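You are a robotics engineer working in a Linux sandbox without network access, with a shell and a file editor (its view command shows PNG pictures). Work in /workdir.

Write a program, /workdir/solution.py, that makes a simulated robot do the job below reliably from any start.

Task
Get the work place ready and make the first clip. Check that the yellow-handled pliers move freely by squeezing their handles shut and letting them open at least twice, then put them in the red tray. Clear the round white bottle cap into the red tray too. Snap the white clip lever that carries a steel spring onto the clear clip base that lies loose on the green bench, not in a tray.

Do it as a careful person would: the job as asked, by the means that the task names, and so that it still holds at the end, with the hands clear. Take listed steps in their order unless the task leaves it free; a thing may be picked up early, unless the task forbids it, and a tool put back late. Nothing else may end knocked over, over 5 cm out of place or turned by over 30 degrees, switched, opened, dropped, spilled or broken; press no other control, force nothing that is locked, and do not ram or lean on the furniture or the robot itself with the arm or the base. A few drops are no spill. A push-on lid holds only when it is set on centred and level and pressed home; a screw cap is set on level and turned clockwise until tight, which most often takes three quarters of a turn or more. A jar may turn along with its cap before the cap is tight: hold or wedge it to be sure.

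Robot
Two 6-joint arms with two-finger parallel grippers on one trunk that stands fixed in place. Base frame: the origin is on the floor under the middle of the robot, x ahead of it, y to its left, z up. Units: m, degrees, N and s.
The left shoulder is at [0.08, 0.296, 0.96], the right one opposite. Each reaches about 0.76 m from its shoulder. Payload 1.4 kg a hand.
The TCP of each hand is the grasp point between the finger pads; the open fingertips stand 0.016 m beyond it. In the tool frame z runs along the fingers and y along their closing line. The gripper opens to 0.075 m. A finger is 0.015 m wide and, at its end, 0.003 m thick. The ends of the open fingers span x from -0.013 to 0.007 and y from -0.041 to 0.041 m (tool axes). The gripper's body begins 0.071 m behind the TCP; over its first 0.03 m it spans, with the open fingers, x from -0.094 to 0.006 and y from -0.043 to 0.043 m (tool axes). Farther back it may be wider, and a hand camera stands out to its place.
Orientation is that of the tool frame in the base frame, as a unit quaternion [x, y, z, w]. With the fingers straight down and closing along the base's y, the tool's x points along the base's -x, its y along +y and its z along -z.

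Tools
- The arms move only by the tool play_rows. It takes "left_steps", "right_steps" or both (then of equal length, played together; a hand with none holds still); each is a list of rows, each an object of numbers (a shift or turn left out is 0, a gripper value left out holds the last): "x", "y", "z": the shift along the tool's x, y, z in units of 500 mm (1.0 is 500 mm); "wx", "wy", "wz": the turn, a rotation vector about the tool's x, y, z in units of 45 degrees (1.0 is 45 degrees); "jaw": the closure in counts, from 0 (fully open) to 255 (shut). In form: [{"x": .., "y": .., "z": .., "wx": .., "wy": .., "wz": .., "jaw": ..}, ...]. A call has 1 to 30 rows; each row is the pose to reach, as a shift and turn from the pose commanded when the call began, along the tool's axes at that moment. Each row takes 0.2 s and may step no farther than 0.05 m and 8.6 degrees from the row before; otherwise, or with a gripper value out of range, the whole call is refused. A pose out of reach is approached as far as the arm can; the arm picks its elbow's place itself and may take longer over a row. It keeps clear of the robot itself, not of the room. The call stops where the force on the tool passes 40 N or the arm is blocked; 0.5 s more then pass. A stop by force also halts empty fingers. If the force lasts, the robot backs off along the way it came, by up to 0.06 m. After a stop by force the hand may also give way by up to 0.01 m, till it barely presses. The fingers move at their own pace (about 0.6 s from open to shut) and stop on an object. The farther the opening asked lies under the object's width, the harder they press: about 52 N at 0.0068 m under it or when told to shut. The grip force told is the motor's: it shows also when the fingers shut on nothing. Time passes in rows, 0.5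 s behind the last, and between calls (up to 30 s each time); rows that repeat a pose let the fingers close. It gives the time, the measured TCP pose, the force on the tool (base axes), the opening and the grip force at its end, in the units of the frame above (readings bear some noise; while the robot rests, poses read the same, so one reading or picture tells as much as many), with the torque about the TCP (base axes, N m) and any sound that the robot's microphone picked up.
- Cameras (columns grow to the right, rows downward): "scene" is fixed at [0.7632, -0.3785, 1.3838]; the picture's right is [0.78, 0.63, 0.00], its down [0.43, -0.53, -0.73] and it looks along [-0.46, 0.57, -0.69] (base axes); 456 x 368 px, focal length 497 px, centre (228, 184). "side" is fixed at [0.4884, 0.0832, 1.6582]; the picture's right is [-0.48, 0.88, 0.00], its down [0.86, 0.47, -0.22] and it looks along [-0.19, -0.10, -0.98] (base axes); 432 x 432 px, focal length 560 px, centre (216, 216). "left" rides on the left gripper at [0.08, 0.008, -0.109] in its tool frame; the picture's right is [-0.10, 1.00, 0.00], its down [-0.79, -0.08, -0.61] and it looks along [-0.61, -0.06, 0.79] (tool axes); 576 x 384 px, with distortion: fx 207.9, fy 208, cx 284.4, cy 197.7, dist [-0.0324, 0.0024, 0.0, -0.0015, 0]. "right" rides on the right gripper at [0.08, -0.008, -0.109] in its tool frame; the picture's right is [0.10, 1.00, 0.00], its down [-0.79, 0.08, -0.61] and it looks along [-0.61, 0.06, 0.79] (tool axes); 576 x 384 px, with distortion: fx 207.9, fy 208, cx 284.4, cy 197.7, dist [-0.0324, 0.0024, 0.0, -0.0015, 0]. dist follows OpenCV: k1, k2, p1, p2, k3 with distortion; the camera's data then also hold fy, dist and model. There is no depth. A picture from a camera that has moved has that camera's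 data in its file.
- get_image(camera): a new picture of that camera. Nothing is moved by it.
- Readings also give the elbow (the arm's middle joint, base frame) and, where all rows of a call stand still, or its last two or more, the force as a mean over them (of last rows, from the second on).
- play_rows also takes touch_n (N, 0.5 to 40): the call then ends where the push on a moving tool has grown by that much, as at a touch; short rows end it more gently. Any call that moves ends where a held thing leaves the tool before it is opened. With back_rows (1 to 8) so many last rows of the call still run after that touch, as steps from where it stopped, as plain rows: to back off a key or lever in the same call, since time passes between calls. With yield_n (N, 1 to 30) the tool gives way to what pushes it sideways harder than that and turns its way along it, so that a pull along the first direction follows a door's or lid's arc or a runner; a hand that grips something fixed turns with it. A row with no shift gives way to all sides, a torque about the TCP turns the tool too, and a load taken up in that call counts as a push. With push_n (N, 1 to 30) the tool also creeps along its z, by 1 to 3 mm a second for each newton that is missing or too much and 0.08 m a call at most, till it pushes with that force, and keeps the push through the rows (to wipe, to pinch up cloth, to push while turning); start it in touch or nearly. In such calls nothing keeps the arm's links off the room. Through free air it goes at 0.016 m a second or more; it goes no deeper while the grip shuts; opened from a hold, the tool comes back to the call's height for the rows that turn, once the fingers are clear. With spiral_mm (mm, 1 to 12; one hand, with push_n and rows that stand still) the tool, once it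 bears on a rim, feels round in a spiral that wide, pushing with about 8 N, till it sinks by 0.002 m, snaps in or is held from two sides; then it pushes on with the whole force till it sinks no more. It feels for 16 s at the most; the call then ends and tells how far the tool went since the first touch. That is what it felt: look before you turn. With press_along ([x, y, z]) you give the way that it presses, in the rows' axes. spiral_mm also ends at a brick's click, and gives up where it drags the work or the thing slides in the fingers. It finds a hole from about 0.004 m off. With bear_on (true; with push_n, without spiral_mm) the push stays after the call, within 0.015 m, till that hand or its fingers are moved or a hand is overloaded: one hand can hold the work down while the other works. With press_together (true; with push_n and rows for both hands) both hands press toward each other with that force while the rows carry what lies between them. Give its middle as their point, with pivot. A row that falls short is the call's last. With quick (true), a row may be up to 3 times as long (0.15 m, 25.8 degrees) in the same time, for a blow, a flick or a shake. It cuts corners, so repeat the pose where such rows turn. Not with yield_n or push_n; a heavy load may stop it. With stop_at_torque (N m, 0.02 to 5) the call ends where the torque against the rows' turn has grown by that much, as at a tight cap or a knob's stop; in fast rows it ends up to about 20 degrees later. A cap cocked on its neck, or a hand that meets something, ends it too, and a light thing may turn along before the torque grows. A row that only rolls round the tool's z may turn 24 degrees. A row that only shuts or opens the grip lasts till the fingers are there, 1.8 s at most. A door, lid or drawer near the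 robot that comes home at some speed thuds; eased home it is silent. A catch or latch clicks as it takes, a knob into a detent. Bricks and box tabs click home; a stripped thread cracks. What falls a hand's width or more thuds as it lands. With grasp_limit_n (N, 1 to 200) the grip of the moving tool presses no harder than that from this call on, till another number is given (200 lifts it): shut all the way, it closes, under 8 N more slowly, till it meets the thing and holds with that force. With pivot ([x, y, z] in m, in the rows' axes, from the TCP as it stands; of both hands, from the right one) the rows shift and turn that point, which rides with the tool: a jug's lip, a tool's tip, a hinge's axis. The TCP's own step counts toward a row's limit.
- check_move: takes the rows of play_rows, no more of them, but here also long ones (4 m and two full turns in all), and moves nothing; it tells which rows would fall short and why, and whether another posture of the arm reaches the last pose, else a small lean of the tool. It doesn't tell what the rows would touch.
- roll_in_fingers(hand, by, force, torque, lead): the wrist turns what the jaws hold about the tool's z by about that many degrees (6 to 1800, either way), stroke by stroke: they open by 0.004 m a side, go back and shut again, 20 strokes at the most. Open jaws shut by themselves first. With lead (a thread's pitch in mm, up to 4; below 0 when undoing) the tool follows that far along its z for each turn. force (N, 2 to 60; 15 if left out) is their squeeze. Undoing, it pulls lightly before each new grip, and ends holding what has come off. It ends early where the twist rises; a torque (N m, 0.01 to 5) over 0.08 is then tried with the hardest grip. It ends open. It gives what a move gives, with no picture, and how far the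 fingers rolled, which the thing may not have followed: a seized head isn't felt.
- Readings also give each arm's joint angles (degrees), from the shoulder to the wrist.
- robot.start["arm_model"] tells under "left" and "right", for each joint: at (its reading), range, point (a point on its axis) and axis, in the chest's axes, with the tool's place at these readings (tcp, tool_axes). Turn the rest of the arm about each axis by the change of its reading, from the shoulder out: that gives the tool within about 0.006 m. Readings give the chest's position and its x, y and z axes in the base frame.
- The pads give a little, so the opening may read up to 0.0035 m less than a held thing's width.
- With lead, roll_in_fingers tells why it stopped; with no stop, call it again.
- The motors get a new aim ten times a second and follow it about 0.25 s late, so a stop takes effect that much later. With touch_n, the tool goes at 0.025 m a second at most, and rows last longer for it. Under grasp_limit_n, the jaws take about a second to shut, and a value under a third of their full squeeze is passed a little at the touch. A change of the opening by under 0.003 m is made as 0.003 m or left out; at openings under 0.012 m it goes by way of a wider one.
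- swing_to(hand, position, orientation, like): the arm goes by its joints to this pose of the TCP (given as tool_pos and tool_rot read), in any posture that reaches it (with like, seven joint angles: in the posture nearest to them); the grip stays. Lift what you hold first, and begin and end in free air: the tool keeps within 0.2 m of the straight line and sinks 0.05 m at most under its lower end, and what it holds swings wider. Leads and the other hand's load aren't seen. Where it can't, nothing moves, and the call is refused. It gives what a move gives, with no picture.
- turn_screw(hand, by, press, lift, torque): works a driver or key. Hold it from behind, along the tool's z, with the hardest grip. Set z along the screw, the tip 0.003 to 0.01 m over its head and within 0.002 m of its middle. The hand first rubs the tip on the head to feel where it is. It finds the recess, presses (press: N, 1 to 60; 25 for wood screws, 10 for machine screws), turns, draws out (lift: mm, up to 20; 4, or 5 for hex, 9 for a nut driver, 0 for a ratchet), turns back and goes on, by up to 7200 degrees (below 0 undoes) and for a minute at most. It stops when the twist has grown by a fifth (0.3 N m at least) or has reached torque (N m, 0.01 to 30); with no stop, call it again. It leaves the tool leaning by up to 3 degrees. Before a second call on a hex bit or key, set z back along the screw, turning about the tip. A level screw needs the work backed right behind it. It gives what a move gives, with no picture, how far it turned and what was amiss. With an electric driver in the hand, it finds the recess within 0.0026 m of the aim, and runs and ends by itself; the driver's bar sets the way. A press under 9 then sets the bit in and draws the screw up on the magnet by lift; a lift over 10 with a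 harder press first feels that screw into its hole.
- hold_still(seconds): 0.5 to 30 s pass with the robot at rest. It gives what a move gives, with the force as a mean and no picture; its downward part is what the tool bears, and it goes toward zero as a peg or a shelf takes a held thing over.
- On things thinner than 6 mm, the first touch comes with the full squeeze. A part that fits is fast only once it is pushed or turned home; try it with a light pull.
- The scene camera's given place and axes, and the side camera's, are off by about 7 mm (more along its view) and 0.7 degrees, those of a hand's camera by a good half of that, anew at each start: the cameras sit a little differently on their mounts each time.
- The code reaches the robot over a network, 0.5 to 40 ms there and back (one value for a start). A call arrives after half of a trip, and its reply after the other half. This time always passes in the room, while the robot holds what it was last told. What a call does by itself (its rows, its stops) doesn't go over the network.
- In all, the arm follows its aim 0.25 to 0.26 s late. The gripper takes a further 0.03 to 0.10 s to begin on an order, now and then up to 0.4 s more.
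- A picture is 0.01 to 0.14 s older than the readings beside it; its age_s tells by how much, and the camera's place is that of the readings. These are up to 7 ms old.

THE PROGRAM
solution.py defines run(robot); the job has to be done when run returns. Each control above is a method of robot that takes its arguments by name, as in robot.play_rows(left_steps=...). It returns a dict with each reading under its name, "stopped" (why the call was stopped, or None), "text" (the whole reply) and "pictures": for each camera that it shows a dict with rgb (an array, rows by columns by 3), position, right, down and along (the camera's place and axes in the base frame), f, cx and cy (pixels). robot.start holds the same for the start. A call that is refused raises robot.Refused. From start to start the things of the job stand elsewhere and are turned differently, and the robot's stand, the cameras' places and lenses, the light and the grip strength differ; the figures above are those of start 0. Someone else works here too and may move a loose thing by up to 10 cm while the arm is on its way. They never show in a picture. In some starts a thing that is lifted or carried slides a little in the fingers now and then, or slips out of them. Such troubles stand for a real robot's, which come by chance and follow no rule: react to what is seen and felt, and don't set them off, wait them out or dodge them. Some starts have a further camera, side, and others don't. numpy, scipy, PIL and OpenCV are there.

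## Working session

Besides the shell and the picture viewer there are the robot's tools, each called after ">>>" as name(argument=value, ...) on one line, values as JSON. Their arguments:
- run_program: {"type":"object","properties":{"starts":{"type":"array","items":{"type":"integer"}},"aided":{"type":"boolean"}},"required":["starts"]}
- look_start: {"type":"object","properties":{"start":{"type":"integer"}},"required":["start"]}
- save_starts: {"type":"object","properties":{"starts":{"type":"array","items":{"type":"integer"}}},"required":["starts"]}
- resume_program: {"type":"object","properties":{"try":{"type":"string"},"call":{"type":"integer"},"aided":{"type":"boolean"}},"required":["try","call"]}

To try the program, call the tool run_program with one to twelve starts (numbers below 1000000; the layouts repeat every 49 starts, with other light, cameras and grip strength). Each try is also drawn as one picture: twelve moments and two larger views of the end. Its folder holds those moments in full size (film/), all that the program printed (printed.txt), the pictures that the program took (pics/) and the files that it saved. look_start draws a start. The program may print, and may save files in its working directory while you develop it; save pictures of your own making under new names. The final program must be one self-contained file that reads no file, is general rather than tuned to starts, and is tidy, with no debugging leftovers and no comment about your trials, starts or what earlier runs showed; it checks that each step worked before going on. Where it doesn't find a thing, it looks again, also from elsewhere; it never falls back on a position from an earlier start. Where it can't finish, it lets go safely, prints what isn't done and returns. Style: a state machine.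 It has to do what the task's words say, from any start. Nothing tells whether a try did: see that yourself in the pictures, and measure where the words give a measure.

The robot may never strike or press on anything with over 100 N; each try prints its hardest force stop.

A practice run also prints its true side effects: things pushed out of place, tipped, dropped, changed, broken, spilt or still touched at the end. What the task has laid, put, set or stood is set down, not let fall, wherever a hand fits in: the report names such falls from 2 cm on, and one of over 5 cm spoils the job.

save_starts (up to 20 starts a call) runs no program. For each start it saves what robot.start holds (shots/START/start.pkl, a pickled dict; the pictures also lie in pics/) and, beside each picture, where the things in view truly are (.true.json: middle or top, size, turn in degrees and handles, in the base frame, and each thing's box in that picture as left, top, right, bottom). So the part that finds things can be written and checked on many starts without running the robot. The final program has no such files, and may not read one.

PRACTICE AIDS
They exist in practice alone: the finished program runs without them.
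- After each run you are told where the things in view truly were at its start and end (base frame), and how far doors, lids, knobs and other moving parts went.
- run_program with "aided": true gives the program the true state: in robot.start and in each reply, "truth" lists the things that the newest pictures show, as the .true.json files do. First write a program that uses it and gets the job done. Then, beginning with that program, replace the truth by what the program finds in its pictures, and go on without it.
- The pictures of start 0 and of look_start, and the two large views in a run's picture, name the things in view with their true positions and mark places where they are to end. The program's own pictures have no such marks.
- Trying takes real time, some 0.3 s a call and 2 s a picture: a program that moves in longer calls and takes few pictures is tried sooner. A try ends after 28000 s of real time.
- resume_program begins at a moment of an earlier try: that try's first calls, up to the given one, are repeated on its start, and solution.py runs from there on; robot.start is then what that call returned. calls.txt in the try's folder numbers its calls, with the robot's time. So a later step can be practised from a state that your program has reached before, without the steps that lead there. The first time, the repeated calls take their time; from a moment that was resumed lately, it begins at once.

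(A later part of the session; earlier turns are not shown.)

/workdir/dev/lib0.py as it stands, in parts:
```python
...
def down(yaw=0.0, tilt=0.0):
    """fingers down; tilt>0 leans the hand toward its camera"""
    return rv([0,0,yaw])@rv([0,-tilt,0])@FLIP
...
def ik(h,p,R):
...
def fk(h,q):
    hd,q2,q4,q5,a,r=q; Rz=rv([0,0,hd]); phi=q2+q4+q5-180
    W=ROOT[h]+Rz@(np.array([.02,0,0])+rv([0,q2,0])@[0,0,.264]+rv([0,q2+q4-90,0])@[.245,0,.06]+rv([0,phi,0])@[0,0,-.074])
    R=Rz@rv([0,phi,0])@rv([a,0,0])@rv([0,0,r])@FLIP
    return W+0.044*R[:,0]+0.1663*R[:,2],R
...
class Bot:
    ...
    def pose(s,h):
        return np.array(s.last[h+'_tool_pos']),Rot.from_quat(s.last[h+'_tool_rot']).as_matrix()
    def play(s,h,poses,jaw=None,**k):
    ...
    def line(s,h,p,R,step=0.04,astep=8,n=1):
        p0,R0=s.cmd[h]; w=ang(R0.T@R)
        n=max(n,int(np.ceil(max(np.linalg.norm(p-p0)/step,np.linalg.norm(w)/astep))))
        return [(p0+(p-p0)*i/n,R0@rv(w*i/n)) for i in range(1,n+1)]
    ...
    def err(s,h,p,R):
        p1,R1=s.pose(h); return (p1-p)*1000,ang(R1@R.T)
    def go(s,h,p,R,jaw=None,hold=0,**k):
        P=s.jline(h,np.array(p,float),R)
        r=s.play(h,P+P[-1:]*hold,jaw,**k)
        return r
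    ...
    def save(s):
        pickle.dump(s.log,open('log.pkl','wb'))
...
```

>>> run_program(starts=[7], aided=true)

```text
start 7: the program ran to its end; ended at 19 s after 23 calls; force stops 0; side effects: none; picture: runs/008_start7/film.png
truly, at the start (base frame, m): pliers handle middle [0.379, 0.03, 0.755], turned to -0.0 degrees (shut 0.0, open 18.0); long-nose pliers middle [0.359, 0.015, 0.755], turned -40.0 degrees; reject tray top [0.532, -0.086, 0.754], turned 78.0 degrees; white bottle cap middle [0.59, 0.049, 0.755], turned -42.0 degrees; clear clip base middle [0.471, 0.084, 0.753], turned -139.0 degrees; sprung white clip lever middle [0.486, 0.161, 0.754], turned -135.0 degrees; red reject tray middle [0.532, -0.086, 0.764], turned 78.0 degrees; press lever middle [0.347, 0.531, 0.911], turned to -0.0 degrees (shut 0.0, open 42.0); clip thumb lever middle [0.672, 0.073, 0.758], turned to -0.0 degrees (shut 0.0, open 8.0); small blue basket middle [0.619, 0.371, 0.801], turned 151.0 degrees; spring press middle [0.352, 0.536, 0.789], turned 135.0 degrees
truly, at the end (base frame, m): pliers handle middle [0.379, 0.03, 0.755], turned to -0.0 degrees (shut 0.0, open 18.0); long-nose pliers middle [0.359, 0.015, 0.755], turned -40.0 degrees; reject tray top [0.532, -0.086, 0.754], turned 78.0 degrees; white bottle cap middle [0.59, 0.049, 0.755], turned -42.0 degrees; clear clip base middle [0.471, 0.084, 0.753], turned -139.0 degrees; sprung white clip lever middle [0.486, 0.161, 0.754], turned -135.0 degrees; steel clip spring middle [0.49, 0.165, 0.754], turned -135.0 degrees; red reject tray middle [0.532, -0.086, 0.764], turned 78.0 degrees; clip thumb lever middle [0.672, 0.073, 0.758], turned to -0.0 degrees (shut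 0.0, open 8.0); clip thumb lever middle [0.706, 0.039, 0.758], turned to -0.0 degrees (shut 0.0, open 8.0); finished spring clip middle [0.704, 0.037, 0.757], turned -127.0 degrees; clip thumb lever middle [0.709, 0.107, 0.758], turned to -0.0 degrees (shut 0.0, open 8.0); finished spring clip middle [0.707, 0.105, 0.757], turned -132.0 degrees; yellow parts tray middle [0.723, 0.059, 0.759], turned 135.0 degrees; clip thumb lever middle [0.736, 0.009, 0.758], turned to -0.0 degrees (shut 0.0, open 8.0); finished spring clip middle [0.736, 0.006, 0.757], turned -99.0 degrees
truly, parts that move: pliers handle turns from 0 (shut) to 18 (open) degrees: -0 at the start, -0 to -0 on the way, -0 at the end; press lever turns from 0 (shut) to 42 (open) degrees: -0 at the start, -0 to -0 on the way, -0 at the end; clip thumb lever turns from 0 (shut) to 8 (open) degrees: -0 at the start, -0 to -0 on the way, -0 at the end; clip thumb lever turns from 0 (shut) to 8 (open) degrees: -0 at the start, -0 to -0 on the way, -0 at the end; clip thumb lever turns from 0 (shut) to 8 (open) degrees: -0 at the start, -0 to -0 on the way, -0 at the end; clip thumb lever turns from 0 (shut) to 8 (open) degrees: -0 at the start, -0 to -0 on the way, -0 at the end; clip thumb lever turns from 0 (shut) to 8 (open) degrees: -0 at the start, -0 to -0 on the way, -0 at the end; clip thumb lever turns from 0 (shut) to 8 (open) degrees: -0 at the start, -0 to -0 on the way, -0 at the end
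   !! None ['right hand out of reach, approached as far as the arm can: row 3 (row 3: the arm would meet the other arm; short by 0.035 m and 7.0 degrees)']
   !! None ['right hand out of reach, approached as far as the arm can: row 1 (row 1: the arm would meet the other arm; short by 0.04 m and 8.0 degrees)']
   !! None ['right hand out of reach, approached as far as the arm can: row 1 (row 1: the arm would meet the other arm; short by 0.046 m and 8.0 degrees)']
0 0.0747
64 0.0558
128 0.0378
255 0.0
```

```bash
cd /workdir; ls runs/008_start7/pics/*.png; python3 -c "
import cv2,numpy as np,glob
r=sorted(glob.glob('runs/008_start7/pics/*_right.png')); l=sorted(glob.glob('runs/008_start7/pics/*_left.png'))
g=lambda f:(255*(cv2.imread(f)/255.)**.7).astype(np.uint8)
a=np.hstack([cv2.resize(g(f)[0:300,130:430],None,fx=2,fy=2,interpolation=cv2.INTER_CUBIC) for f in (r[3],r[4],r[5])])
b=np.hstack([cv2.resize(g(f)[150:250,210:360],None,fx=4,fy=4,interpolation=cv2.INTER_CUBIC) for f in (l[1],l[2],l[5])])
cv2.imwrite('dev/a.png',np.vstack([a,b]))
"
```

```text
runs/008_start7/pics/000_left.png
runs/008_start7/pics/000_right.png
runs/008_start7/pics/000_scene.png
runs/008_start7/pics/000_side.png
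runs/008_start7/pics/004_right.png
runs/008_start7/pics/007_right.png
runs/008_start7/pics/009_right.png
runs/008_start7/pics/010_left.png
runs/008_start7/pics/012_left.png
runs/008_start7/pics/014_left.png
runs/008_start7/pics/017_left.png
runs/008_start7/pics/019_left.png
runs/008_start7/pics/023_right.png
runs/008_start7/pics/025_right.png
runs/008_start7/pics/026_scene.png
```

View /workdir/dev/a.png

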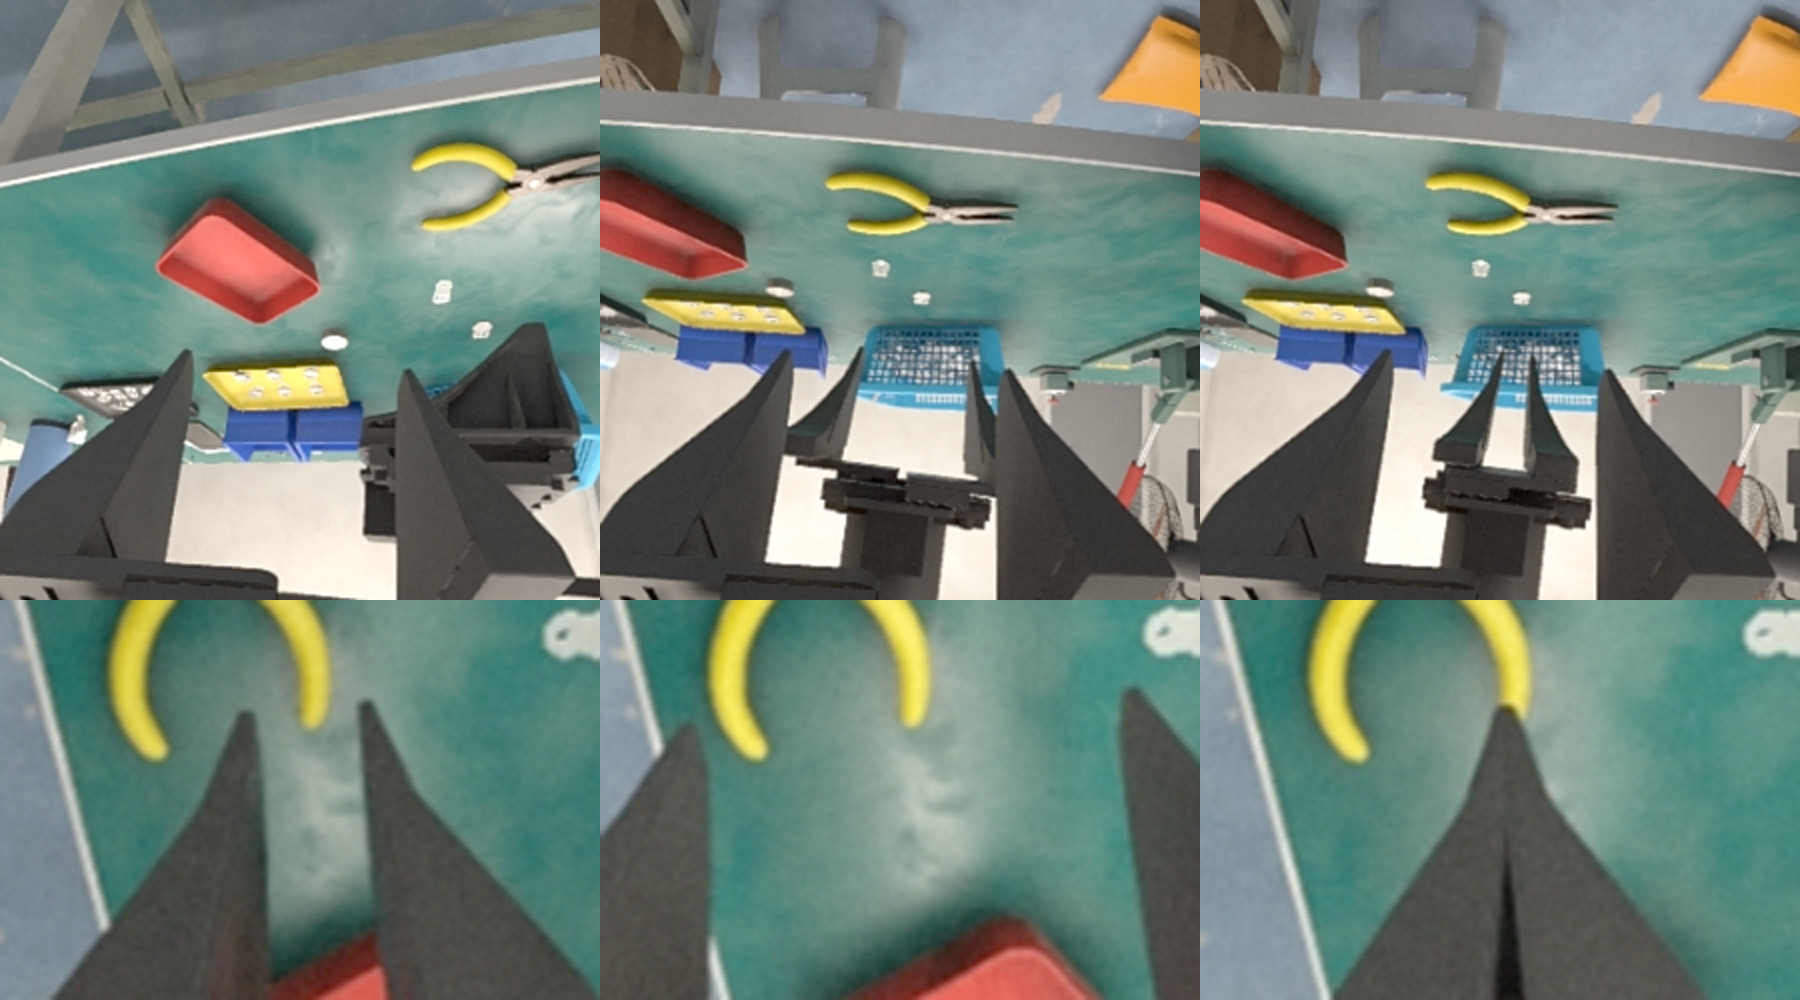

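```bash
cd /workdir; cat > dev/e5.py <<'E'
def run(robot):
    b=Bot(robot); h='left'
    def qm(): return ik(h,*b.pose(h))
    try:
        b.go('right',*fk('right',[-10,10,90,80,0,0]))
        for p,R in ((np.array([.44,.08,.80]),down(10,8)),):
            q=ik(h,p,R); b.go(h,p+[0,0,.03],R)
            dz=ik(h,p+[0,0,.02],R)-q; print('q',q,'dz',dz)
            rng=np.random.default_rng(1)
            print('consistent approach')
            for i in range(8):
                d=rng.uniform(-1,1,6)*.1*(i>2)
                off=np.array([1,*(np.sign(dz[1:4])*np.maximum(abs(dz[1:4]),2.)),1.5,1.5])
                P=[fk(h,q+d+off*a) for a in (1,1,.6,.3,.1,0)]
                b.play(h,P); print(qm()-q-d,*b.err(h,*P[-1]))
                e=fk(h,q+d); P=b.line(h,e[0]-[0,0,.005],e[1],n=4); b.play(h,P); print('      then down',*b.err(h,*P[-1]))
            print('dither')
            for i in range(8):
                s=rng.choice([-1,1],6); b.play(h,[fk(h,q+s*1.2)]*2)
                amp=np.array([.4,1.,1.,.6,.6,.6])
                P=[fk(h,q+amp*a) for a in (1.2,-1.1,1,-.9,.8,-.7,.6,-.5,.4,-.3,.2,-.1,0)]
                b.play(h,P); print(qm()-q,*b.err(h,*P[-1]))
            print('joint hysteresis')
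            b.play(h,[fk(h,q-1.5)]*2)
            for a in list(np.arange(-1.2,1.3,.2))+list(np.arange(1.0,-1.3,-.2)):
                b.play(h,[fk(h,q+a)]); print('%.1f'%a,qm()-q)
    finally:
        b.save()
E
cat dev/lib0.py dev/e5.py > solution.py
```

```text
(no output)
```

>>> run_program(starts=[9], aided=true)

```text
start 9: the program ran to its end; ended at 81 s after 60 calls; force stops 0; side effects: none; picture: runs/009_start9/film.png
truly, at the start (base frame, m): pliers handle middle [0.386, -0.004, 0.755], turned to -0.0 degrees (shut 0.0, open 18.0); long-nose pliers middle [0.411, -0.012, 0.755], turned 85.0 degrees; reject tray top [0.515, -0.115, 0.754], turned -48.0 degrees; white bottle cap middle [0.641, -0.088, 0.755], turned 46.0 degrees; clear clip base middle [0.502, 0.037, 0.753], turned -132.0 degrees; sprung white clip lever middle [0.451, 0.126, 0.754], turned -135.0 degrees; red reject tray middle [0.515, -0.115, 0.764], turned -48.0 degrees; press lever middle [0.312, 0.496, 0.911], turned to -0.0 degrees (shut 0.0, open 42.0); small blue basket middle [0.583, 0.336, 0.801], turned 151.0 degrees; clip thumb lever middle [0.637, 0.038, 0.758], turned to -0.0 degrees (shut 0.0, open 8.0); spring press middle [0.316, 0.5, 0.789], turned 135.0 degrees; clip thumb lever middle [0.673, 0.072, 0.758], turned to -0.0 degrees (shut 0.0, open 8.0); clip thumb lever middle [0.671, 0.004, 0.758], turned to -0.0 degrees (shut 0.0, open 8.0)
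truly, at the end (base frame, m): pliers handle middle [0.386, -0.004, 0.755], turned to -0.0 degrees (shut 0.0, open 18.0); long-nose pliers middle [0.411, -0.012, 0.755], turned 85.0 degrees; reject tray top [0.515, -0.115, 0.754], turned -48.0 degrees; white bottle cap middle [0.641, -0.088, 0.755], turned 46.0 degrees; clear clip base middle [0.502, 0.037, 0.753], turned -132.0 degrees; sprung white clip lever middle [0.451, 0.126, 0.754], turned -135.0 degrees; clip thumb lever middle [0.637, 0.038, 0.758], turned to -0.0 degrees (shut 0.0, open 8.0); red reject tray middle [0.515, -0.115, 0.764], turned -48.0 degrees; clip thumb lever middle [0.673, 0.072, 0.758], turned to -0.0 degrees (shut 0.0, open 8.0); clip thumb lever middle [0.671, 0.004, 0.758], turned to -0.0 degrees (shut 0.0, open 8.0); yellow parts tray middle [0.688, 0.023, 0.759], turned 135.0 degrees; clip thumb lever middle [0.705, 0.04, 0.758], turned to -0.0 degrees (shut 0.0, open 8.0); clip thumb lever middle [0.701, -0.026, 0.758], turned to -0.0 degrees (shut 0.0, open 8.0); small blue basket middle [0.583, 0.336, 0.801], turned 151.0 degrees; clip thumb lever middle [0.735, 0.01, 0.758], turned to -0.0 degrees (shut 0.0, open 8.0); blue parts bin middle [0.768, 0.171, 0.783], turned 131.0 degrees
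truly, parts that move: pliers handle turns from 0 (shut) to 18 (open) degrees: -0 at the start, -0 to -0 on the way, -0 at the end; press lever turns from 0 (shut) to 42 (open) degrees: -0 at the start, -0 to -0 on the way, -0 at the end; clip thumb lever turns from 0 (shut) to 8 (open) degrees: -0 at the start, -0 to -0 on the way, -0 at the end; clip thumb lever turns from 0 (shut) to 8 (open) degrees: -0 at the start, -0 to -0 on the way, -0 at the end; clip thumb lever turns from 0 (shut) to 8 (open) degrees: -0 at the start, -0 to -0 on the way, -0 at the end; clip thumb lever turns from 0 (shut) to 8 (open) degrees: -0 at the start, -0 to -0 on the way, -0 at the end; clip thumb lever turns from 0 (shut) to 8 (open) degrees: -0 at the start, -0 to -0 on the way, -0 at the end; clip thumb lever turns from 0 (shut) to 8 (open) degrees: -0 at the start, -0 to -0 on the way, -0 at the end
0.43  0.53  0.33  0.44] [2.1 0.7 4.4] [ 0.1  -0.4   0.59]
      then down [2.4 0.9 5.6] [ 0.01 -0.64  0.47]
[ 0.24 -0.66  0.52 -0.33  0.44  0.3 ] [1.7 2.4 2.6] [ 0.12 -0.63  0.59]
      then down [2.2 2.6 5.9] [ 0.02 -0.75  0.58]
[ 0.31 -0.67  0.14 -0.11  0.33  0.42] [3.   1.88 4.25] [-0.08 -0.73  0.76]
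      then down [4.1  1.48 6.95] [-0.28 -0.97  0.63]
[ 0.13 -0.72 -0.38  0.31  0.45  0.32] [3.72 0.44 6.75] [-0.03 -0.91  0.51]
      then down [3.12 0.14 6.45] [-0.27 -0.71  0.49]
[ 0.2  -0.14 -0.12  0.14  0.33  0.28] [1.69 1.7  1.43] [ 0.19 -0.27  0.51]
      then down [2.09 1.1  5.13] [ 0.11 -0.5   0.39]
[ 0.19 -0.65  0.1   0.12  0.33  0.26] [1.85 1.58 4.33] [ 0.04 -0.54  0.48]
      then down [1.85 0.18 6.33] [-0.05 -0.67  0.36]
[-0.05 -0.84 -0.06  0.12  0.41  0.62] [ 2.36 -0.72  6.32] [-0.1  -0.89  0.61]
      then down [ 2.06 -0.62  6.02] [ 0.01 -0.77  0.51]
dither
[-0.09  0.55 -0.24  0.12  0.13  0.1 ] [-0.7 -0.  -3.1] [0.31 0.31 0.03]
[-0.01 -0.03 -0.49  0.62  0.06  0.02] [ 0.3 -0.1  2.2] [0.1  0.07 0.01]
[-0.12 -0.04  0.23 -0.14 -0.03  0.02] [-1.1 -0.6 -0.6] [-0.01  0.06 -0.11]
[-0.03  0.08  0.52 -0.18  0.13  0.05] [-2.2  1.3 -2.7] [0.31 0.31 0.03]
[ 0.11 -0.11  0.43 -0.37  0.02  0.  ] [-0.1  1.1 -0.9] [-0.01 -0.06  0.12]
[-0.15  0.03  0.57 -0.3  -0.06  0.05] [-2.6 -0.1 -2.5] [ 0.09  0.3  -0.1 ]
[-0.03 -0.11  0.12 -0.13 -0.08 -0.08] [-0.1 -0.4  0.3] [-0.11 -0.07 -0.12]
[ 0.01  0.44  0.35 -0.02  0.03 -0.08] [-2.8  1.7 -4.6] [ 0.4   0.67 -0.07]
joint hysteresis
-1.2 [-1.27 -0.32 -0.9  -1.43 -1.   -1.17]
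-1.0 [-1.14 -0.29 -0.48 -1.82 -0.9  -0.96]
-0.8 [-0.89 -0.29 -0.56 -1.24 -0.98 -0.96]
-0.6 [-0.64 -0.27 -0.41 -1.09 -0.93 -0.97]
-0.4 [-0.53 -0.22 -0.01 -0.92 -0.8  -0.84]
-0.2 [-0.36 -0.29  0.31 -0.81 -0.46 -0.44]
-0.0 [-0.18 -0.35  0.49 -0.61 -0.4  -0.27]
0.2 [ 0.01 -0.34  0.59 -0.67 -0.32 -0.35]
0.4 [ 0.11 -0.19  0.64 -0.28  0.15  0.13]
0.6 [0.36 0.08 0.48 0.38 0.06 0.36]
0.8 [0.56 0.2  1.18 0.56 0.35 0.55]
1.0 [0.68 0.3  1.26 0.73 0.68 0.67]
1.2 [0.94 0.29 1.27 0.76 0.92 0.86]
1.0 [0.83 0.33 1.19 0.97 0.96 0.86]
0.8 [0.62 0.4  0.97 0.9  0.84 0.84]
0.6 [0.74 0.21 1.14 0.69 0.7  0.71]
0.4 [0.45 0.35 0.43 0.7  0.68 0.74]
0.2 [0.3  0.26 0.41 0.52 0.45 0.42]
0.0 [ 0.29  0.35 -0.08  0.47  0.2   0.43]
-0.2 [ 0.    0.22 -0.02  0.1  -0.06  0.13]
-0.4 [-0.21  0.13  0.15 -0.56 -0.11 -0.25]
-0.6 [-0.48  0.12 -0.56 -0.59 -0.42 -0.45]
-0.8 [-0.81  0.12 -0.7  -0.63 -0.26 -0.25]
-1.0 [-0.97 -0.09 -0.61 -0.77 -0.66 -0.65]
-1.2 [-1.03 -0.27 -0.94 -1.02 -0.98 -0.7 ]
```

```bash
cd /workdir; head -30 runs/009_start9/printed.txt
```

```text
q [-28.41  47.06  78.9   47.76   4.96  38.14] dz [ 0.   -1.68 -1.81  3.49  0.    0.  ]
consistent approach
[ 0.24 -0.68 -0.27  0.17  0.39  0.52] [3.9 0.9 6. ] [-0.1  -0.88  0.8 ]
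      then down [3.6 0.4 6.2] [-0.09 -0.99  0.68]
[ 0.12 -0.37 -0.43  0.53  0.33  0.44] [2.1 0.7 4.4] [ 0.1  -0.4   0.59]
      then down [2.4 0.9 5.6] [ 0.01 -0.64  0.47]
[ 0.24 -0.66  0.52 -0.33  0.44  0.3 ] [1.7 2.4 2.6] [ 0.12 -0.63  0.59]
      then down [2.2 2.6 5.9] [ 0.02 -0.75  0.58]
[ 0.31 -0.67  0.14 -0.11  0.33  0.42] [3.   1.88 4.25] [-0.08 -0.73  0.76]
      then down [4.1  1.48 6.95] [-0.28 -0.97  0.63]
[ 0.13 -0.72 -0.38  0.31  0.45  0.32] [3.72 0.44 6.75] [-0.03 -0.91  0.51]
      then down [3.12 0.14 6.45] [-0.27 -0.71  0.49]
[ 0.2  -0.14 -0.12  0.14  0.33  0.28] [1.69 1.7  1.43] [ 0.19 -0.27  0.51]
      then down [2.09 1.1  5.13] [ 0.11 -0.5   0.39]
[ 0.19 -0.65  0.1   0.12  0.33  0.26] [1.85 1.58 4.33] [ 0.04 -0.54  0.48]
      then down [1.85 0.18 6.33] [-0.05 -0.67  0.36]
[-0.05 -0.84 -0.06  0.12  0.41  0.62] [ 2.36 -0.72  6.32] [-0.1  -0.89  0.61]
      then down [ 2.06 -0.62  6.02] [ 0.01 -0.77  0.51]
dither
[-0.09  0.55 -0.24  0.12  0.13  0.1 ] [-0.7 -0.  -3.1] [0.31 0.31 0.03]
[-0.01 -0.03 -0.49  0.62  0.06  0.02] [ 0.3 -0.1  2.2] [0.1  0.07 0.01]
[-0.12 -0.04  0.23 -0.14 -0.03  0.02] [-1.1 -0.6 -0.6] [-0.01  0.06 -0.11]
[-0.03  0.08  0.52 -0.18  0.13  0.05] [-2.2  1.3 -2.7] [0.31 0.31 0.03]
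[ 0.11 -0.11  0.43 -0.37  0.02  0.  ] [-0.1  1.1 -0.9] [-0.01 -0.06  0.12]
[-0.15  0.03  0.57 -0.3  -0.06  0.05] [-2.6 -0.1 -2.5] [ 0.09  0.3  -0.1 ]
[-0.03 -0.11  0.12 -0.13 -0.08 -0.08] [-0.1 -0.4  0.3] [-0.11 -0.07 -0.12]
[ 0.01  0.44  0.35 -0.02  0.03 -0.08] [-2.8  1.7 -4.6] [ 0.4   0.67 -0.07]
joint hysteresis
-1.2 [-1.27 -0.32 -0.9  -1.43 -1.   -1.17]
-1.0 [-1.14 -0.29 -0.48 -1.82 -0.9  -0.96]
```

```bash
mkdir -p /workdir/src; cd /workdir; cat > src/a_kin.py <<'E'
import cv2
import numpy as np
from scipy.optimize import least_squares
from scipy.spatial.transform import Rotation

MM = 1e-3
UP = np.array([0.0, 0.0, 1.0])
BENCH_Z = 0.75
HANDS = ("left", "right")

# ---------------------------------------------------------------- kinematics

ARM_ROOT = {"left": np.array([0.06, 0.3, 0.9598]), "right": np.array([0.06, -0.3, 0.9598])}
SHOULDER_OUT, UPPER_ARM, WRIST_LINK = 0.02, 0.264, 0.074
FOREARM = np.array([0.245, 0.0, 0.06])
WRIST_TO_TCP = np.array([0.044, 0.0, 0.1663])
FINGERS_DOWN = np.diag([-1.0, 1.0, -1.0])
FULL_GAP = 0.075
TIP_Z = 0.016


def turn(x=0.0, y=0.0, z=0.0):
    """Rotation matrix of a rotation vector given in degrees."""
    return cv2.Rodrigues(np.radians(np.array([x, y, z], float)))[0]


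def turn_of(rot):
    return Rotation.from_matrix(rot).as_rotvec(degrees=True)


def wrap(degrees):
    return (degrees + 180.0) % 360.0 - 180.0


def heading(vector):
    return np.degrees(np.arctan2(vector[1], vector[0]))


class Pose:
    """A rigid transform; a @ b chains them, and calling one maps points."""

    def __init__(self, pos=(0.0, 0.0, 0.0), rot=None):
        self.pos = np.array(pos, float)
        self.rot = np.eye(3) if rot is None else rot

    def __matmul__(self, other):
        return Pose(self(other.pos), self.rot @ other.rot)

    def __call__(self, points):
        return np.asarray(points) @ self.rot.T + self.pos

    def inv(self):
        return Pose(-self.pos @ self.rot, self.rot.T)

    def moved(self, shift):
        return Pose(self.pos + shift, self.rot)

    @property
    def yaw(self):
        return heading(self.rot[:, 0])


def on_bench(xy, yaw=0.0, height=0.0):
    return Pose((xy[0], xy[1], BENCH_Z + height), turn(z=yaw))


def forward(hand, joints):
    """Tool pose for heading, shoulder, elbow, wrist pitch, wrist side and roll (degrees)."""
    swing, shoulder, elbow, pitch, side, roll = joints
    plane, lean = turn(z=swing), turn(y=shoulder + elbow + pitch - 180)
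    wrist = (SHOULDER_OUT * np.eye(3)[0] + UPPER_ARM * turn(y=shoulder)[:, 2]
             + turn(y=shoulder + elbow - 90) @ FOREARM - WRIST_LINK * lean[:, 2])
    rot = plane @ lean @ turn(x=side) @ turn(z=roll) @ FINGERS_DOWN
    return Pose(ARM_ROOT[hand] + plane @ wrist + rot @ WRIST_TO_TCP, rot)


def inverse(hand, tool):
    """Joints for a tool pose; beyond the arm's reach they are those of the straight arm."""
    wrist = tool.pos - tool.rot @ WRIST_TO_TCP - ARM_ROOT[hand]
    swing = heading(wrist)
    m = turn(z=-swing) @ tool.rot @ FINGERS_DOWN
    lean, side, roll = np.arctan2(m[0, 2], m[2, 2]), np.arcsin(-m[1, 2]), np.arctan2(m[1, 0], m[1, 1])
    out = np.hypot(*wrist[:2]) - SHOULDER_OUT + WRIST_LINK * np.sin(lean)
    up = wrist[2] + WRIST_LINK * np.cos(lean)
    fore = np.linalg.norm(FOREARM)
    bend = np.arccos(np.clip((out ** 2 + up ** 2 - UPPER_ARM ** 2 - fore ** 2) / (2 * UPPER_ARM * fore), -1, 1))
    shoulder = np.arctan2(out, up) - np.arctan2(fore * np.sin(bend), UPPER_ARM + fore * np.cos(bend))
    elbow = bend + np.arctan2(FOREARM[2], FOREARM[0])
    return np.r_[swing, np.degrees([shoulder, elbow, lean + np.pi - shoulder - elbow, side, roll])]


def joint_room(joints):
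    """Degrees left before the nearest joint stop or the straight elbow."""
    _, shoulder, elbow, pitch, side, roll = joints
    return min(118 - shoulder, (elbow - 20) / 2, 170 - elbow, 88 - abs(pitch), 88 - abs(side), 118 - abs(roll))

E
cat > src/b_fit.py <<'E'

# ---------------------------------------------------------------- pictures and shape fitting

class View:
    """One picture with its lens; `pose` is the best knowledge of where the camera stood."""

    def __init__(self, name, picture):
        self.name = name
        self.rgb = np.asarray(picture["rgb"], np.float32)
        axes = np.array([picture["right"], picture["down"], picture["along"]], float).T
        self.told = Pose(picture["position"], Rotation.from_matrix(axes).as_matrix())
        self.pose = self.told
        self.focal = np.array([picture["f"], picture.get("fy", picture["f"])], float)
        self.centre = np.array([picture["cx"], picture["cy"]], float)
        self.dist = np.array(picture.get("dist", np.zeros(5)), float)

    def pixels(self, points, pose=None):
        pose = pose or self.pose
        local = (np.asarray(points) - pose.pos) @ pose.rot
        depth = np.maximum(local[..., 2], 1e-3)
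        x, y = np.clip(local[..., 0] / depth, -2.4, 2.4), np.clip(local[..., 1] / depth, -2.4, 2.4)
        k1, k2, p1, p2, k3 = self.dist
        r2 = x * x + y * y
        gain = 1 + r2 * (k1 + r2 * (k2 + r2 * k3))
        bent = np.stack([x * gain + 2 * p1 * x * y + p2 * (r2 + 2 * x * x),
                         y * gain + p1 * (r2 + 2 * y * y) + 2 * p2 * x * y], -1)
        return bent * self.focal + self.centre

    def sees(self, points, margin=0):
        uv = self.pixels(points)
        return np.all((uv >= margin) & (uv <= np.array(self.rgb.shape[1::-1]) - 1 - margin), -1)

    def onto_height(self, point, z):
        """Slide a point along its line of sight to the height z."""
        ray = np.asarray(point) - self.pose.pos
        return self.pose.pos + ray * (z - self.pose.pos[2]) / ray[..., 2:]


def mirrored(half):
    """Outline that is symmetric about x, from its y > 0 half."""
    half = np.array(half, float)
    return np.vstack([half, half[::-1] * [1, -1]])


def arc(x, y, radius, start=0.0, end=360.0, count=20):
    a = np.radians(np.linspace(start, end, count))
    return np.c_[x + radius * np.cos(a), y + radius * np.sin(a)]


def box(x0, x1, y0, y1):
    return np.array([[x0, y0], [x1, y0], [x1, y1], [x0, y1]], float)


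def rounded_box(length, width, radius):
    x, y = length / 2 - radius, width / 2 - radius
    return mirrored(np.vstack([arc(x, y, radius, 0, 90, 4), arc(-x, y, radius, 90, 180, 4)]))


def face(material, outline, z):
    """A flat patch (mm). Material 0 is a hole through which the background shows."""
    return [(material, np.c_[outline, np.full(len(outline), z)] * MM)]


def walls(material, low, z_low, high, z_high):
    low, high = face(0, low, z_low)[0][1], face(0, high, z_high)[0][1]
    return [(material, np.array([low[i - 1], low[i], high[i], high[i - 1]])) for i in range(len(low))]


def prism(side, top, outline, z_low, z_high):
    return walls(side, outline, z_low, outline, z_high) + face(top, outline, z_high)


class Shape:
    """Patches painted in their order; each material's colour is learnt from the picture."""

    def __init__(self, patches):
        self.materials = [material for material, _ in patches]
        self.points = np.vstack([corners for _, corners in patches])
        self.cuts = np.cumsum([len(corners) for _, corners in patches])[:-1]


class Match:
    """Compares drawn shapes with the part of a picture round them."""

    def __init__(self, view, parts, margin=6, window=None):
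        self.view = view
        uv = window if window is not None else np.vstack([view.pixels(pose(s.points)) for s, pose in parts])
        size = np.array(view.rgb.shape[1::-1])
        self.low = np.clip(np.floor(uv.min(0)) - margin, 0, size - 4).astype(int)
        high = np.clip(np.ceil(uv.max(0)) + margin + 1, self.low + 4, size).astype(int)
        self.rgb = view.rgb[self.low[1]:high[1], self.low[0]:high[0]]
        self.fine = int(np.clip(420 / max(high - self.low), 2, 8))
        self.blur = 0.8
        self.learn_background(parts)

    def cover(self, parts):
        """Share of each pixel that each material covers."""
        rows, cols = self.rgb.shape[:2]
        canvas = np.zeros((rows * self.fine, cols * self.fine), np.uint8)
        first = 0
        for shape, pose in parts:
            uv = (self.view.pixels(pose(shape.points)) - self.low + 0.5) * self.fine - 0.5
            patches = np.split(np.round(uv * 16).astype(np.int32), shape.cuts)
            for material, corners in zip(shape.materials, patches):
                cv2.fillPoly(canvas, [corners], material and first + material, cv2.LINE_8, 4)
            first += max(shape.materials)
        layers = [cv2.resize(cv2.compare(canvas, m, cv2.CMP_EQ), (cols, rows), interpolation=cv2.INTER_AREA)
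                  for m in range(1, first + 1)]
        layers = cv2.GaussianBlur(np.dstack(layers).astype(np.float32) / 255, (7, 7), self.blur)
        return layers.reshape(rows * cols, -1)

    def learn_background(self, parts, reach=2):
        rows, cols = self.rgb.shape[:2]
        inside = (self.cover(parts).sum(1) > 0.4).reshape(rows, cols).astype(np.uint8)
        near = cv2.dilate(inside, cv2.getStructuringElement(cv2.MORPH_ELLIPSE, (2 * reach + 1,) * 2))
        free = 1 - near.astype(np.float32)
        total, weight = 1e-9 * self.rgb, np.full((rows, cols), 1e-9, np.float32)
        for sigma, share in ((1.5, 1.0), (4.0, 0.02), (12.0, 4e-4)):
            total = total + share * cv2.GaussianBlur(self.rgb * free[..., None], (0, 0), sigma)
            weight = weight + share * cv2.GaussianBlur(free, (0, 0), sigma)
        self.used = np.flatnonzero(cv2.dilate(near, np.ones((3, 3), np.uint8)))
        self.background = (total / weight[..., None]).reshape(-1, 3)[self.used]
        self.seen = self.rgb.reshape(-1, 3)[self.used]
        self.weight = np.ones(len(self.used))

    def misfit(self, parts):
        """Picture minus drawing, per pixel and colour, with the best material colours."""
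        cover = self.cover(parts)[self.used].astype(float)
        filled = cover.sum(1, keepdims=True)
        basis = np.hstack([cover, filled * (1 - filled)])
        target = self.seen - (1 - filled) * self.background
        weighted = basis.T * self.weight
        self.colours = np.linalg.solve(weighted @ basis + 1e-2 * np.eye(basis.shape[1]), weighted @ target)
        return target - basis @ self.colours

    def refine(self, parts_at, steps, spread, rounds=8):
        """Gauss-Newton from zero over the parameters of parts_at; `spread` is their prior."""
        steps, spread = np.array(steps, float), np.array(spread, float)
        x = np.zeros(len(steps))
        for count in range(rounds):
            self.learn_background(parts_at(x), reach=3 if count < 2 else 2)
            if len(self.used) < 12:
                self.quality = 0.0
                return x
            rest = self.misfit(parts_at(x))
            size = np.linalg.norm(rest, axis=1)
            scale = max(2.5 * np.median(size), 10.0) * (3 if count < 2 else 1)
            self.weight = 1 / (1 + (size / scale) ** 2)
            rest = self.misfit(parts_at(x))
            root = np.sqrt(self.weight)[:, None] / scale
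            slopes = np.array([((self.misfit(parts_at(x + d)) - self.misfit(parts_at(x - d))) * root).ravel() / 2
                               for d in np.diag(steps)]).T
            prior = steps / spread
            move = np.linalg.solve(slopes.T @ slopes + np.diag(prior ** 2),
                                   -slopes.T @ (rest * root).ravel() - prior * x / spread)
            x = x + steps * move * min(1.0, 4 / (np.abs(move).max() + 1e-9))
            if count >= 2 and np.abs(move).max() < 0.08:
                break
        self.weight = np.ones(len(self.used))
        self.quality = 1 - (self.misfit(parts_at(x)) ** 2).sum() / (((self.seen - self.background) ** 2).sum() + 1)
        return x

E
cat > dev/shape_opt.py <<'E'
import pickle,sys,time
exec(open('src/a_kin.py').read()+open('src/b_fit.py').read())
np.set_printoptions(precision=2,suppress=True,linewidth=200)
V=[]
for d in ['006_start3','007_start3']:
    for n,k,r in pickle.load(open(f'runs/{d}/log.pkl','rb')):
        if 'left_tool_pos' in r: last=r
        if n=='get_image':
            v=View('left',r['pictures']['left'])
            tool=Pose(last['left_tool_pos'],Rotation.from_quat(last['left_tool_rot']).as_matrix())
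            v.pose=(forward('left',inverse('left',tool)+[-1.33,-0.67,0.74,1.47,2.73,-5.87])@Pose([.0003,.0042,0],turn(0,.21,-.05))@tool.inv()@v.told).moved([.0105,-.0035,0])
            V.append(v)
def lever(p):
    a=[(11,p[0]),(p[1],p[2]),(p[3],p[4]),(p[3],p[5]),(p[6],p[5]),(p[6],p[7]),(p[8],p[9]),(-11,p[10])]
    return Shape(prism(2,1,mirrored(a),-p[14],p[14])+face(3,box(p[11],p[12],-p[13],p[13]),p[14]))
lp=np.array([3.8,5.2,9,.2,8.5,5.7,-2.2,8,-9.3,7.9,6.2,-7.8,-2.6,4.3,.8])
def base(p):
    o=mirrored(np.vstack([arc(15.5-p[0],0,p[0],0,p[1],8),[(p[2],p[3]),(p[4],p[3]),(-15.5,p[5])]]))
    t=p[6]
    s=prism(1,1,o,0,t)+face(0,arc(p[7],0,p[8],count=12),t/2)
    for g in (1,-1): s+=face(0,box(p[9],p[10],g*p[11]-p[12],g*p[11]+p[12]),t/2)
    s+=prism(2,2,box(p[13],p[14],-p[15],p[15]),t,p[21])+prism(2,2,box(p[16]-p[17],p[16]+p[17],-p[3],p[3]),t,p[18])
    for g in (1,-1): s+=prism(2,2,box(p[16]-p[17],p[16]+p[17],g*p[19],g*p[3]),t,p[20])
    return Shape(s)
bp=np.array([6.9,125,-1.5,7,-14.2,5.6,1.4,10.2,1.8,-10.3,-4.9,3.8,.5,-14,-11,5,-4,.9,3,5.5,6.6,2.5])
def fit(v,S,P,six=False):
    m=Match(v,[(S,P)],margin=9)
    ray=(P.pos-v.pose.pos); ray/=np.linalg.norm(ray)
    at=lambda x:[(S,Pose(P.pos+[x[0],x[1],0]+ray*x[2],turn(z=x[3])@P.rot@(turn(x[4],x[5]) if six else np.eye(3))))]
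    n=6 if six else 4
    x=m.refine(at,[.0002,.0002,.002,1,2,2][:n],[.01,.01,.02,20,10,10][:n],rounds=12)
    return m,at(x)[0][1],x
for mk,p,P0,vs in ((lever,lp,Pose([.416,.161,.7535],turn(z=-135)@turn(y=13)),V[13:]),(base,bp,on_bench([.419,.057],157),V[:13])):
    Ps=[P0]*len(vs)
    for it in range(4):
        S=mk(p); t=time.time(); F=[fit(v,S,P) for v,P in zip(vs,Ps)]; Ps=[f[1] for f in F]
        print('q',np.array([f[0].quality for f in F]),time.time()-t)
        def res(p): S=mk(p); return np.concatenate([m.misfit([(S,P)]).ravel() for m,P,_ in F])
        for j in range(2):
            st=np.where(np.abs(p)>50,2,.15)
            r=res(p); J=np.array([(res(p+d)-res(p-d))/2 for d in np.diag(st)]).T
            p=p+st*np.clip(np.linalg.solve(J.T@J+np.eye(len(p))*3000,-J.T@r),-3,3)
        print(p)
    for v,P in zip(vs,Ps):
        m,Q,x=fit(v,mk(p),P,True); print(((P.pos-P0.pos)*1000),wrap(P.yaw-P0.yaw).round(1),x[4:],(v.pose.pos-P.pos)@P.rot*1000)
E
python3 dev/shape_opt.py
```

```text
q [0.96 0.95 0.96 0.95 0.9  0.9  0.91 0.95 0.97 0.94] 1.372377872467041
[ 3.94  5.12  9.21 -0.04  8.61  5.48 -2.52  7.76 -9.38  7.43  5.69 -8.27 -2.33  4.76  0.67]
q [0.97 0.97 0.97 0.96 0.92 0.92 0.92 0.96 0.98 0.97] 0.8216371536254883
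[ 3.95  5.1   9.19 -0.07  8.56  5.45 -2.53  7.73 -9.57  7.34  5.45 -8.37 -2.21  4.78  0.73]
q [0.97 0.97 0.97 0.97 0.92 0.92 0.92 0.96 0.98 0.97] 0.6258420944213867
[ 3.97  5.07  9.18 -0.06  8.52  5.45 -2.54  7.73 -9.64  7.29  5.44 -8.39 -2.15  4.78  0.76]
q [0.97 0.97 0.97 0.97 0.92 0.92 0.92 0.96 0.98 0.97] 0.5876612663269043
[ 3.96  5.13  9.15 -0.06  8.53  5.45 -2.54  7.71 -9.61  7.3   5.41 -8.36 -2.16  4.78  0.78]
[ 2.44 -0.26 10.04] -0.1 [0.17 3.29] [-59.05  19.17 132.34]
[1.   2.08 1.91] -0.3 [ 1.21 -2.07] [-77.29  17.44  87.27]
[ 1.05  1.98 10.71] -0.1 [-1.11  4.03] [-61.6    1.03 134.36]
[0.93 2.98 2.68] -0.0 [ 0.27 -2.66] [-72.08 -21.18  90.44]
[-1.9   1.6   9.21] -0.2 [0.33 0.55] [-47.83 -20.03 137.39]
[-2.17  2.96  3.62] 0.1 [ 0.2  -0.79] [-35.35 -48.19  95.53]
[-1.74  1.79  3.42] 0.5 [ 2.24 -1.2 ] [-28.67 -22.14 172.82]
[-5.13  0.    5.22] 0.2 [-1.61 -0.58] [  4.13 -43.32 103.33]
[-7.51 -4.33 11.86] 0.3 [ 1.01 -5.03] [ 49.01 -10.33 154.1 ]
[-5.75 -4.53  5.4 ] 0.2 [ 1.48 -2.43] [ 56.77 -13.33 109.86]
q [0.97 0.97 0.97 0.96 0.97 0.97 0.97 0.97 0.97 0.97 0.97 0.96 0.89] 1.3868656158447266
[  6.86 128.29  -1.04   6.91 -14.14   5.     1.34  10.25   2.14 -10.94  -5.02   3.82   0.73 -14.41 -11.55   4.74  -3.92   0.65   3.07   6.21   6.2    2.47]
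q [0.98 0.98 0.98 0.98 0.97 0.98 0.98 0.97 0.98 0.98 0.98 0.97 0.97] 0.5982279777526855
[  6.85 128.77  -0.96   6.89 -14.19   4.92   1.39  10.23   2.19 -11.16  -4.98   3.82   0.73 -14.42 -11.65   4.74  -3.96   0.63   3.17   6.43   6.22   2.54]
q [0.98 0.98 0.98 0.98 0.97 0.98 0.98 0.97 0.98 0.98 0.98 0.97 0.97] 0.5299615859985352
[  6.84 128.99  -0.99   6.88 -14.18   4.95   1.45  10.21   2.19 -11.15  -4.99   3.82   0.73 -14.42 -11.66   4.75  -3.97   0.64   3.2    6.53   6.27   2.6 ]
q [0.98 0.98 0.98 0.98 0.98 0.98 0.98 0.98 0.98 0.98 0.98 0.97 0.97] 0.4975590705871582
[  6.84 129.12  -0.91   6.87 -14.2    4.95   1.49  10.21   2.19 -11.17  -4.98   3.83   0.73 -14.46 -11.66   4.74  -3.98   0.64   3.25   6.56   6.33   2.62]
[-2.46 -2.15  1.33] 0.2 [1.15 0.09] [ 45.15 -17.2  124.12]
[-1.6  -2.39  0.92] -0.4 [ 0.41 -0.22] [ 18.73 -46.44 126.65]
[-0.22 -1.73  1.27] 0.1 [ 0.81 -1.95] [-20.21   5.62 171.4 ]
[ 0.92 -1.03  0.4 ] 0.1 [0.28 0.99] [-19.62 -45.57 125.08]
[ 0.32 -2.86  0.58] 0.1 [-0.9  -1.71] [-16.04  11.79 170.22]
[ 0.36 -0.76  0.43] 0.3 [-0.02  0.5 ] [-43.31 -28.07 125.59]
[-2.86 -1.9   1.88] 0.1 [0.06 0.37] [ 55.22 -16.58 106.51]
[-0.34 -3.36  0.48] 0.0 [ 0.85 -0.96] [  2.71 -30.46 159.13]
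[-0.69 -0.3   1.24] -0.0 [ 0.5  -0.03] [ 26.16 -49.02 109.97]
[-0.96 -1.37  0.59] 0.7 [0.19 0.9 ] [ 29.16  11.18 152.45]
[-3.14 -3.19  1.46] 0.6 [0.   0.57] [ 46.76  27.05 107.43]
[-1.63 -2.63  0.63] 0.6 [-1.11 -0.51] [ 14.96  31.25 146.35]
[-3.17 -3.8   0.1 ] 0.7 [1.03 0.99] [ 15.15  55.97 104.02]
```

```bash
cd /workdir; cat > dev/shape2.py <<'E'
src=open('dev/shape_opt.py').read().split("for mk,p,P0")[0]
exec(src)
lp=np.array([3.96,5.13,9.15,-0.06,8.53,5.45,-2.54,7.71,-9.61,7.3,5.41,-8.36,-2.16,4.78,0.78])
P0=Pose([.416,.161,.7535],turn(z=-135)@turn(y=13))
vs=V[13:]; raw=[v.rgb.copy() for v in vs]
import types
def mis(self,parts):
    cover = self.cover(parts)[self.used].astype(float)
    filled = cover.sum(1, keepdims=True)
    basis = np.hstack([cover, EDGE*filled * (1 - filled)])
    target = self.seen - (1 - filled) * self.background
    weighted = basis.T * self.weight
    self.colours = np.linalg.solve(weighted @ basis + 1e-2 * np.eye(basis.shape[1]), weighted @ target)
    return target - basis @ self.colours
Match.misfit=mis
for gam,EDGE in ((1,1),(1,0),(1.5,0),(2.2,0)):
  for v,r in zip(vs,raw): v.rgb=255*(r/255)**gam
  out=[];ims=[]
  for v in vs:
    S=lever(lp); P=P0; m=Match(v,[(S,P)],margin=9)
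    ray=(P.pos-v.pose.pos); ray/=np.linalg.norm(ray)
    def at(x):
        m.blur=.7*np.exp(x[4]); return [(S,Pose(P.pos+[x[0],x[1],0]+ray*x[2],turn(z=x[3])@P.rot))]
    x=m.refine(at,[.0002,.0002,.002,1,.15],[.01,.01,.02,20,1],rounds=14)
    out.append([(at(x)[0][1].pos-P0.pos)[2]*1000,m.blur,m.quality*100])
    im=np.zeros((m.rgb.size//3,3)); im[m.used]=m.misfit(at(x)); ims.append(cv2.resize(np.clip(128+2*im,0,255).reshape(m.rgb.shape).astype(np.uint8),(190,190),interpolation=0))
  print(gam,EDGE); print(np.array(out).T)
  if (gam,EDGE)==(1,1): A=[np.hstack(ims)]
  else: A.append(np.hstack(ims))
cv2.imwrite('dev/a.png',np.vstack(A)[...,::-1])
E
python3 dev/shape2.py
```

```text
1 1
[[ 6.73  2.83  6.83  3.41  5.73  3.67 11.33  4.21  9.41  6.08]
 [ 0.45  0.51  0.44  0.49  0.55  0.5   0.59  0.5   0.61  1.05]
 [97.38 97.27 97.38 97.07 92.2  92.18 92.49 96.53 98.68 96.92]]
1 0
[[ 6.17  3.58  5.77  3.69  5.55  4.39  7.32  4.14  5.54  1.42]
 [ 0.42  0.5   0.41  0.5   0.56  0.5   0.5   0.5   0.46  0.64]
 [97.32 97.05 97.37 96.93 92.14 92.14 92.48 96.54 98.74 96.26]]
1.5 0
[[ 5.82  3.22  5.2   3.27  4.8   4.03  6.66  3.68  4.74  0.85]
 [ 0.41  0.51  0.41  0.49  0.57  0.49  0.5   0.49  0.46  0.64]
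 [97.12 96.89 97.26 96.34 88.9  87.45 89.06 95.09 98.3  95.04]]
2.2 0
[[ 4.71  2.49  4.48  2.66  3.79  3.56  5.8   3.38  1.99 -0.37]
 [ 0.4   0.51  0.39  0.5   0.58  0.49  0.5   0.49  0.44  0.67]
 [96.82 96.36 96.89 95.21 82.36 77.82 82.42 92.35 97.08 92.84]]
```

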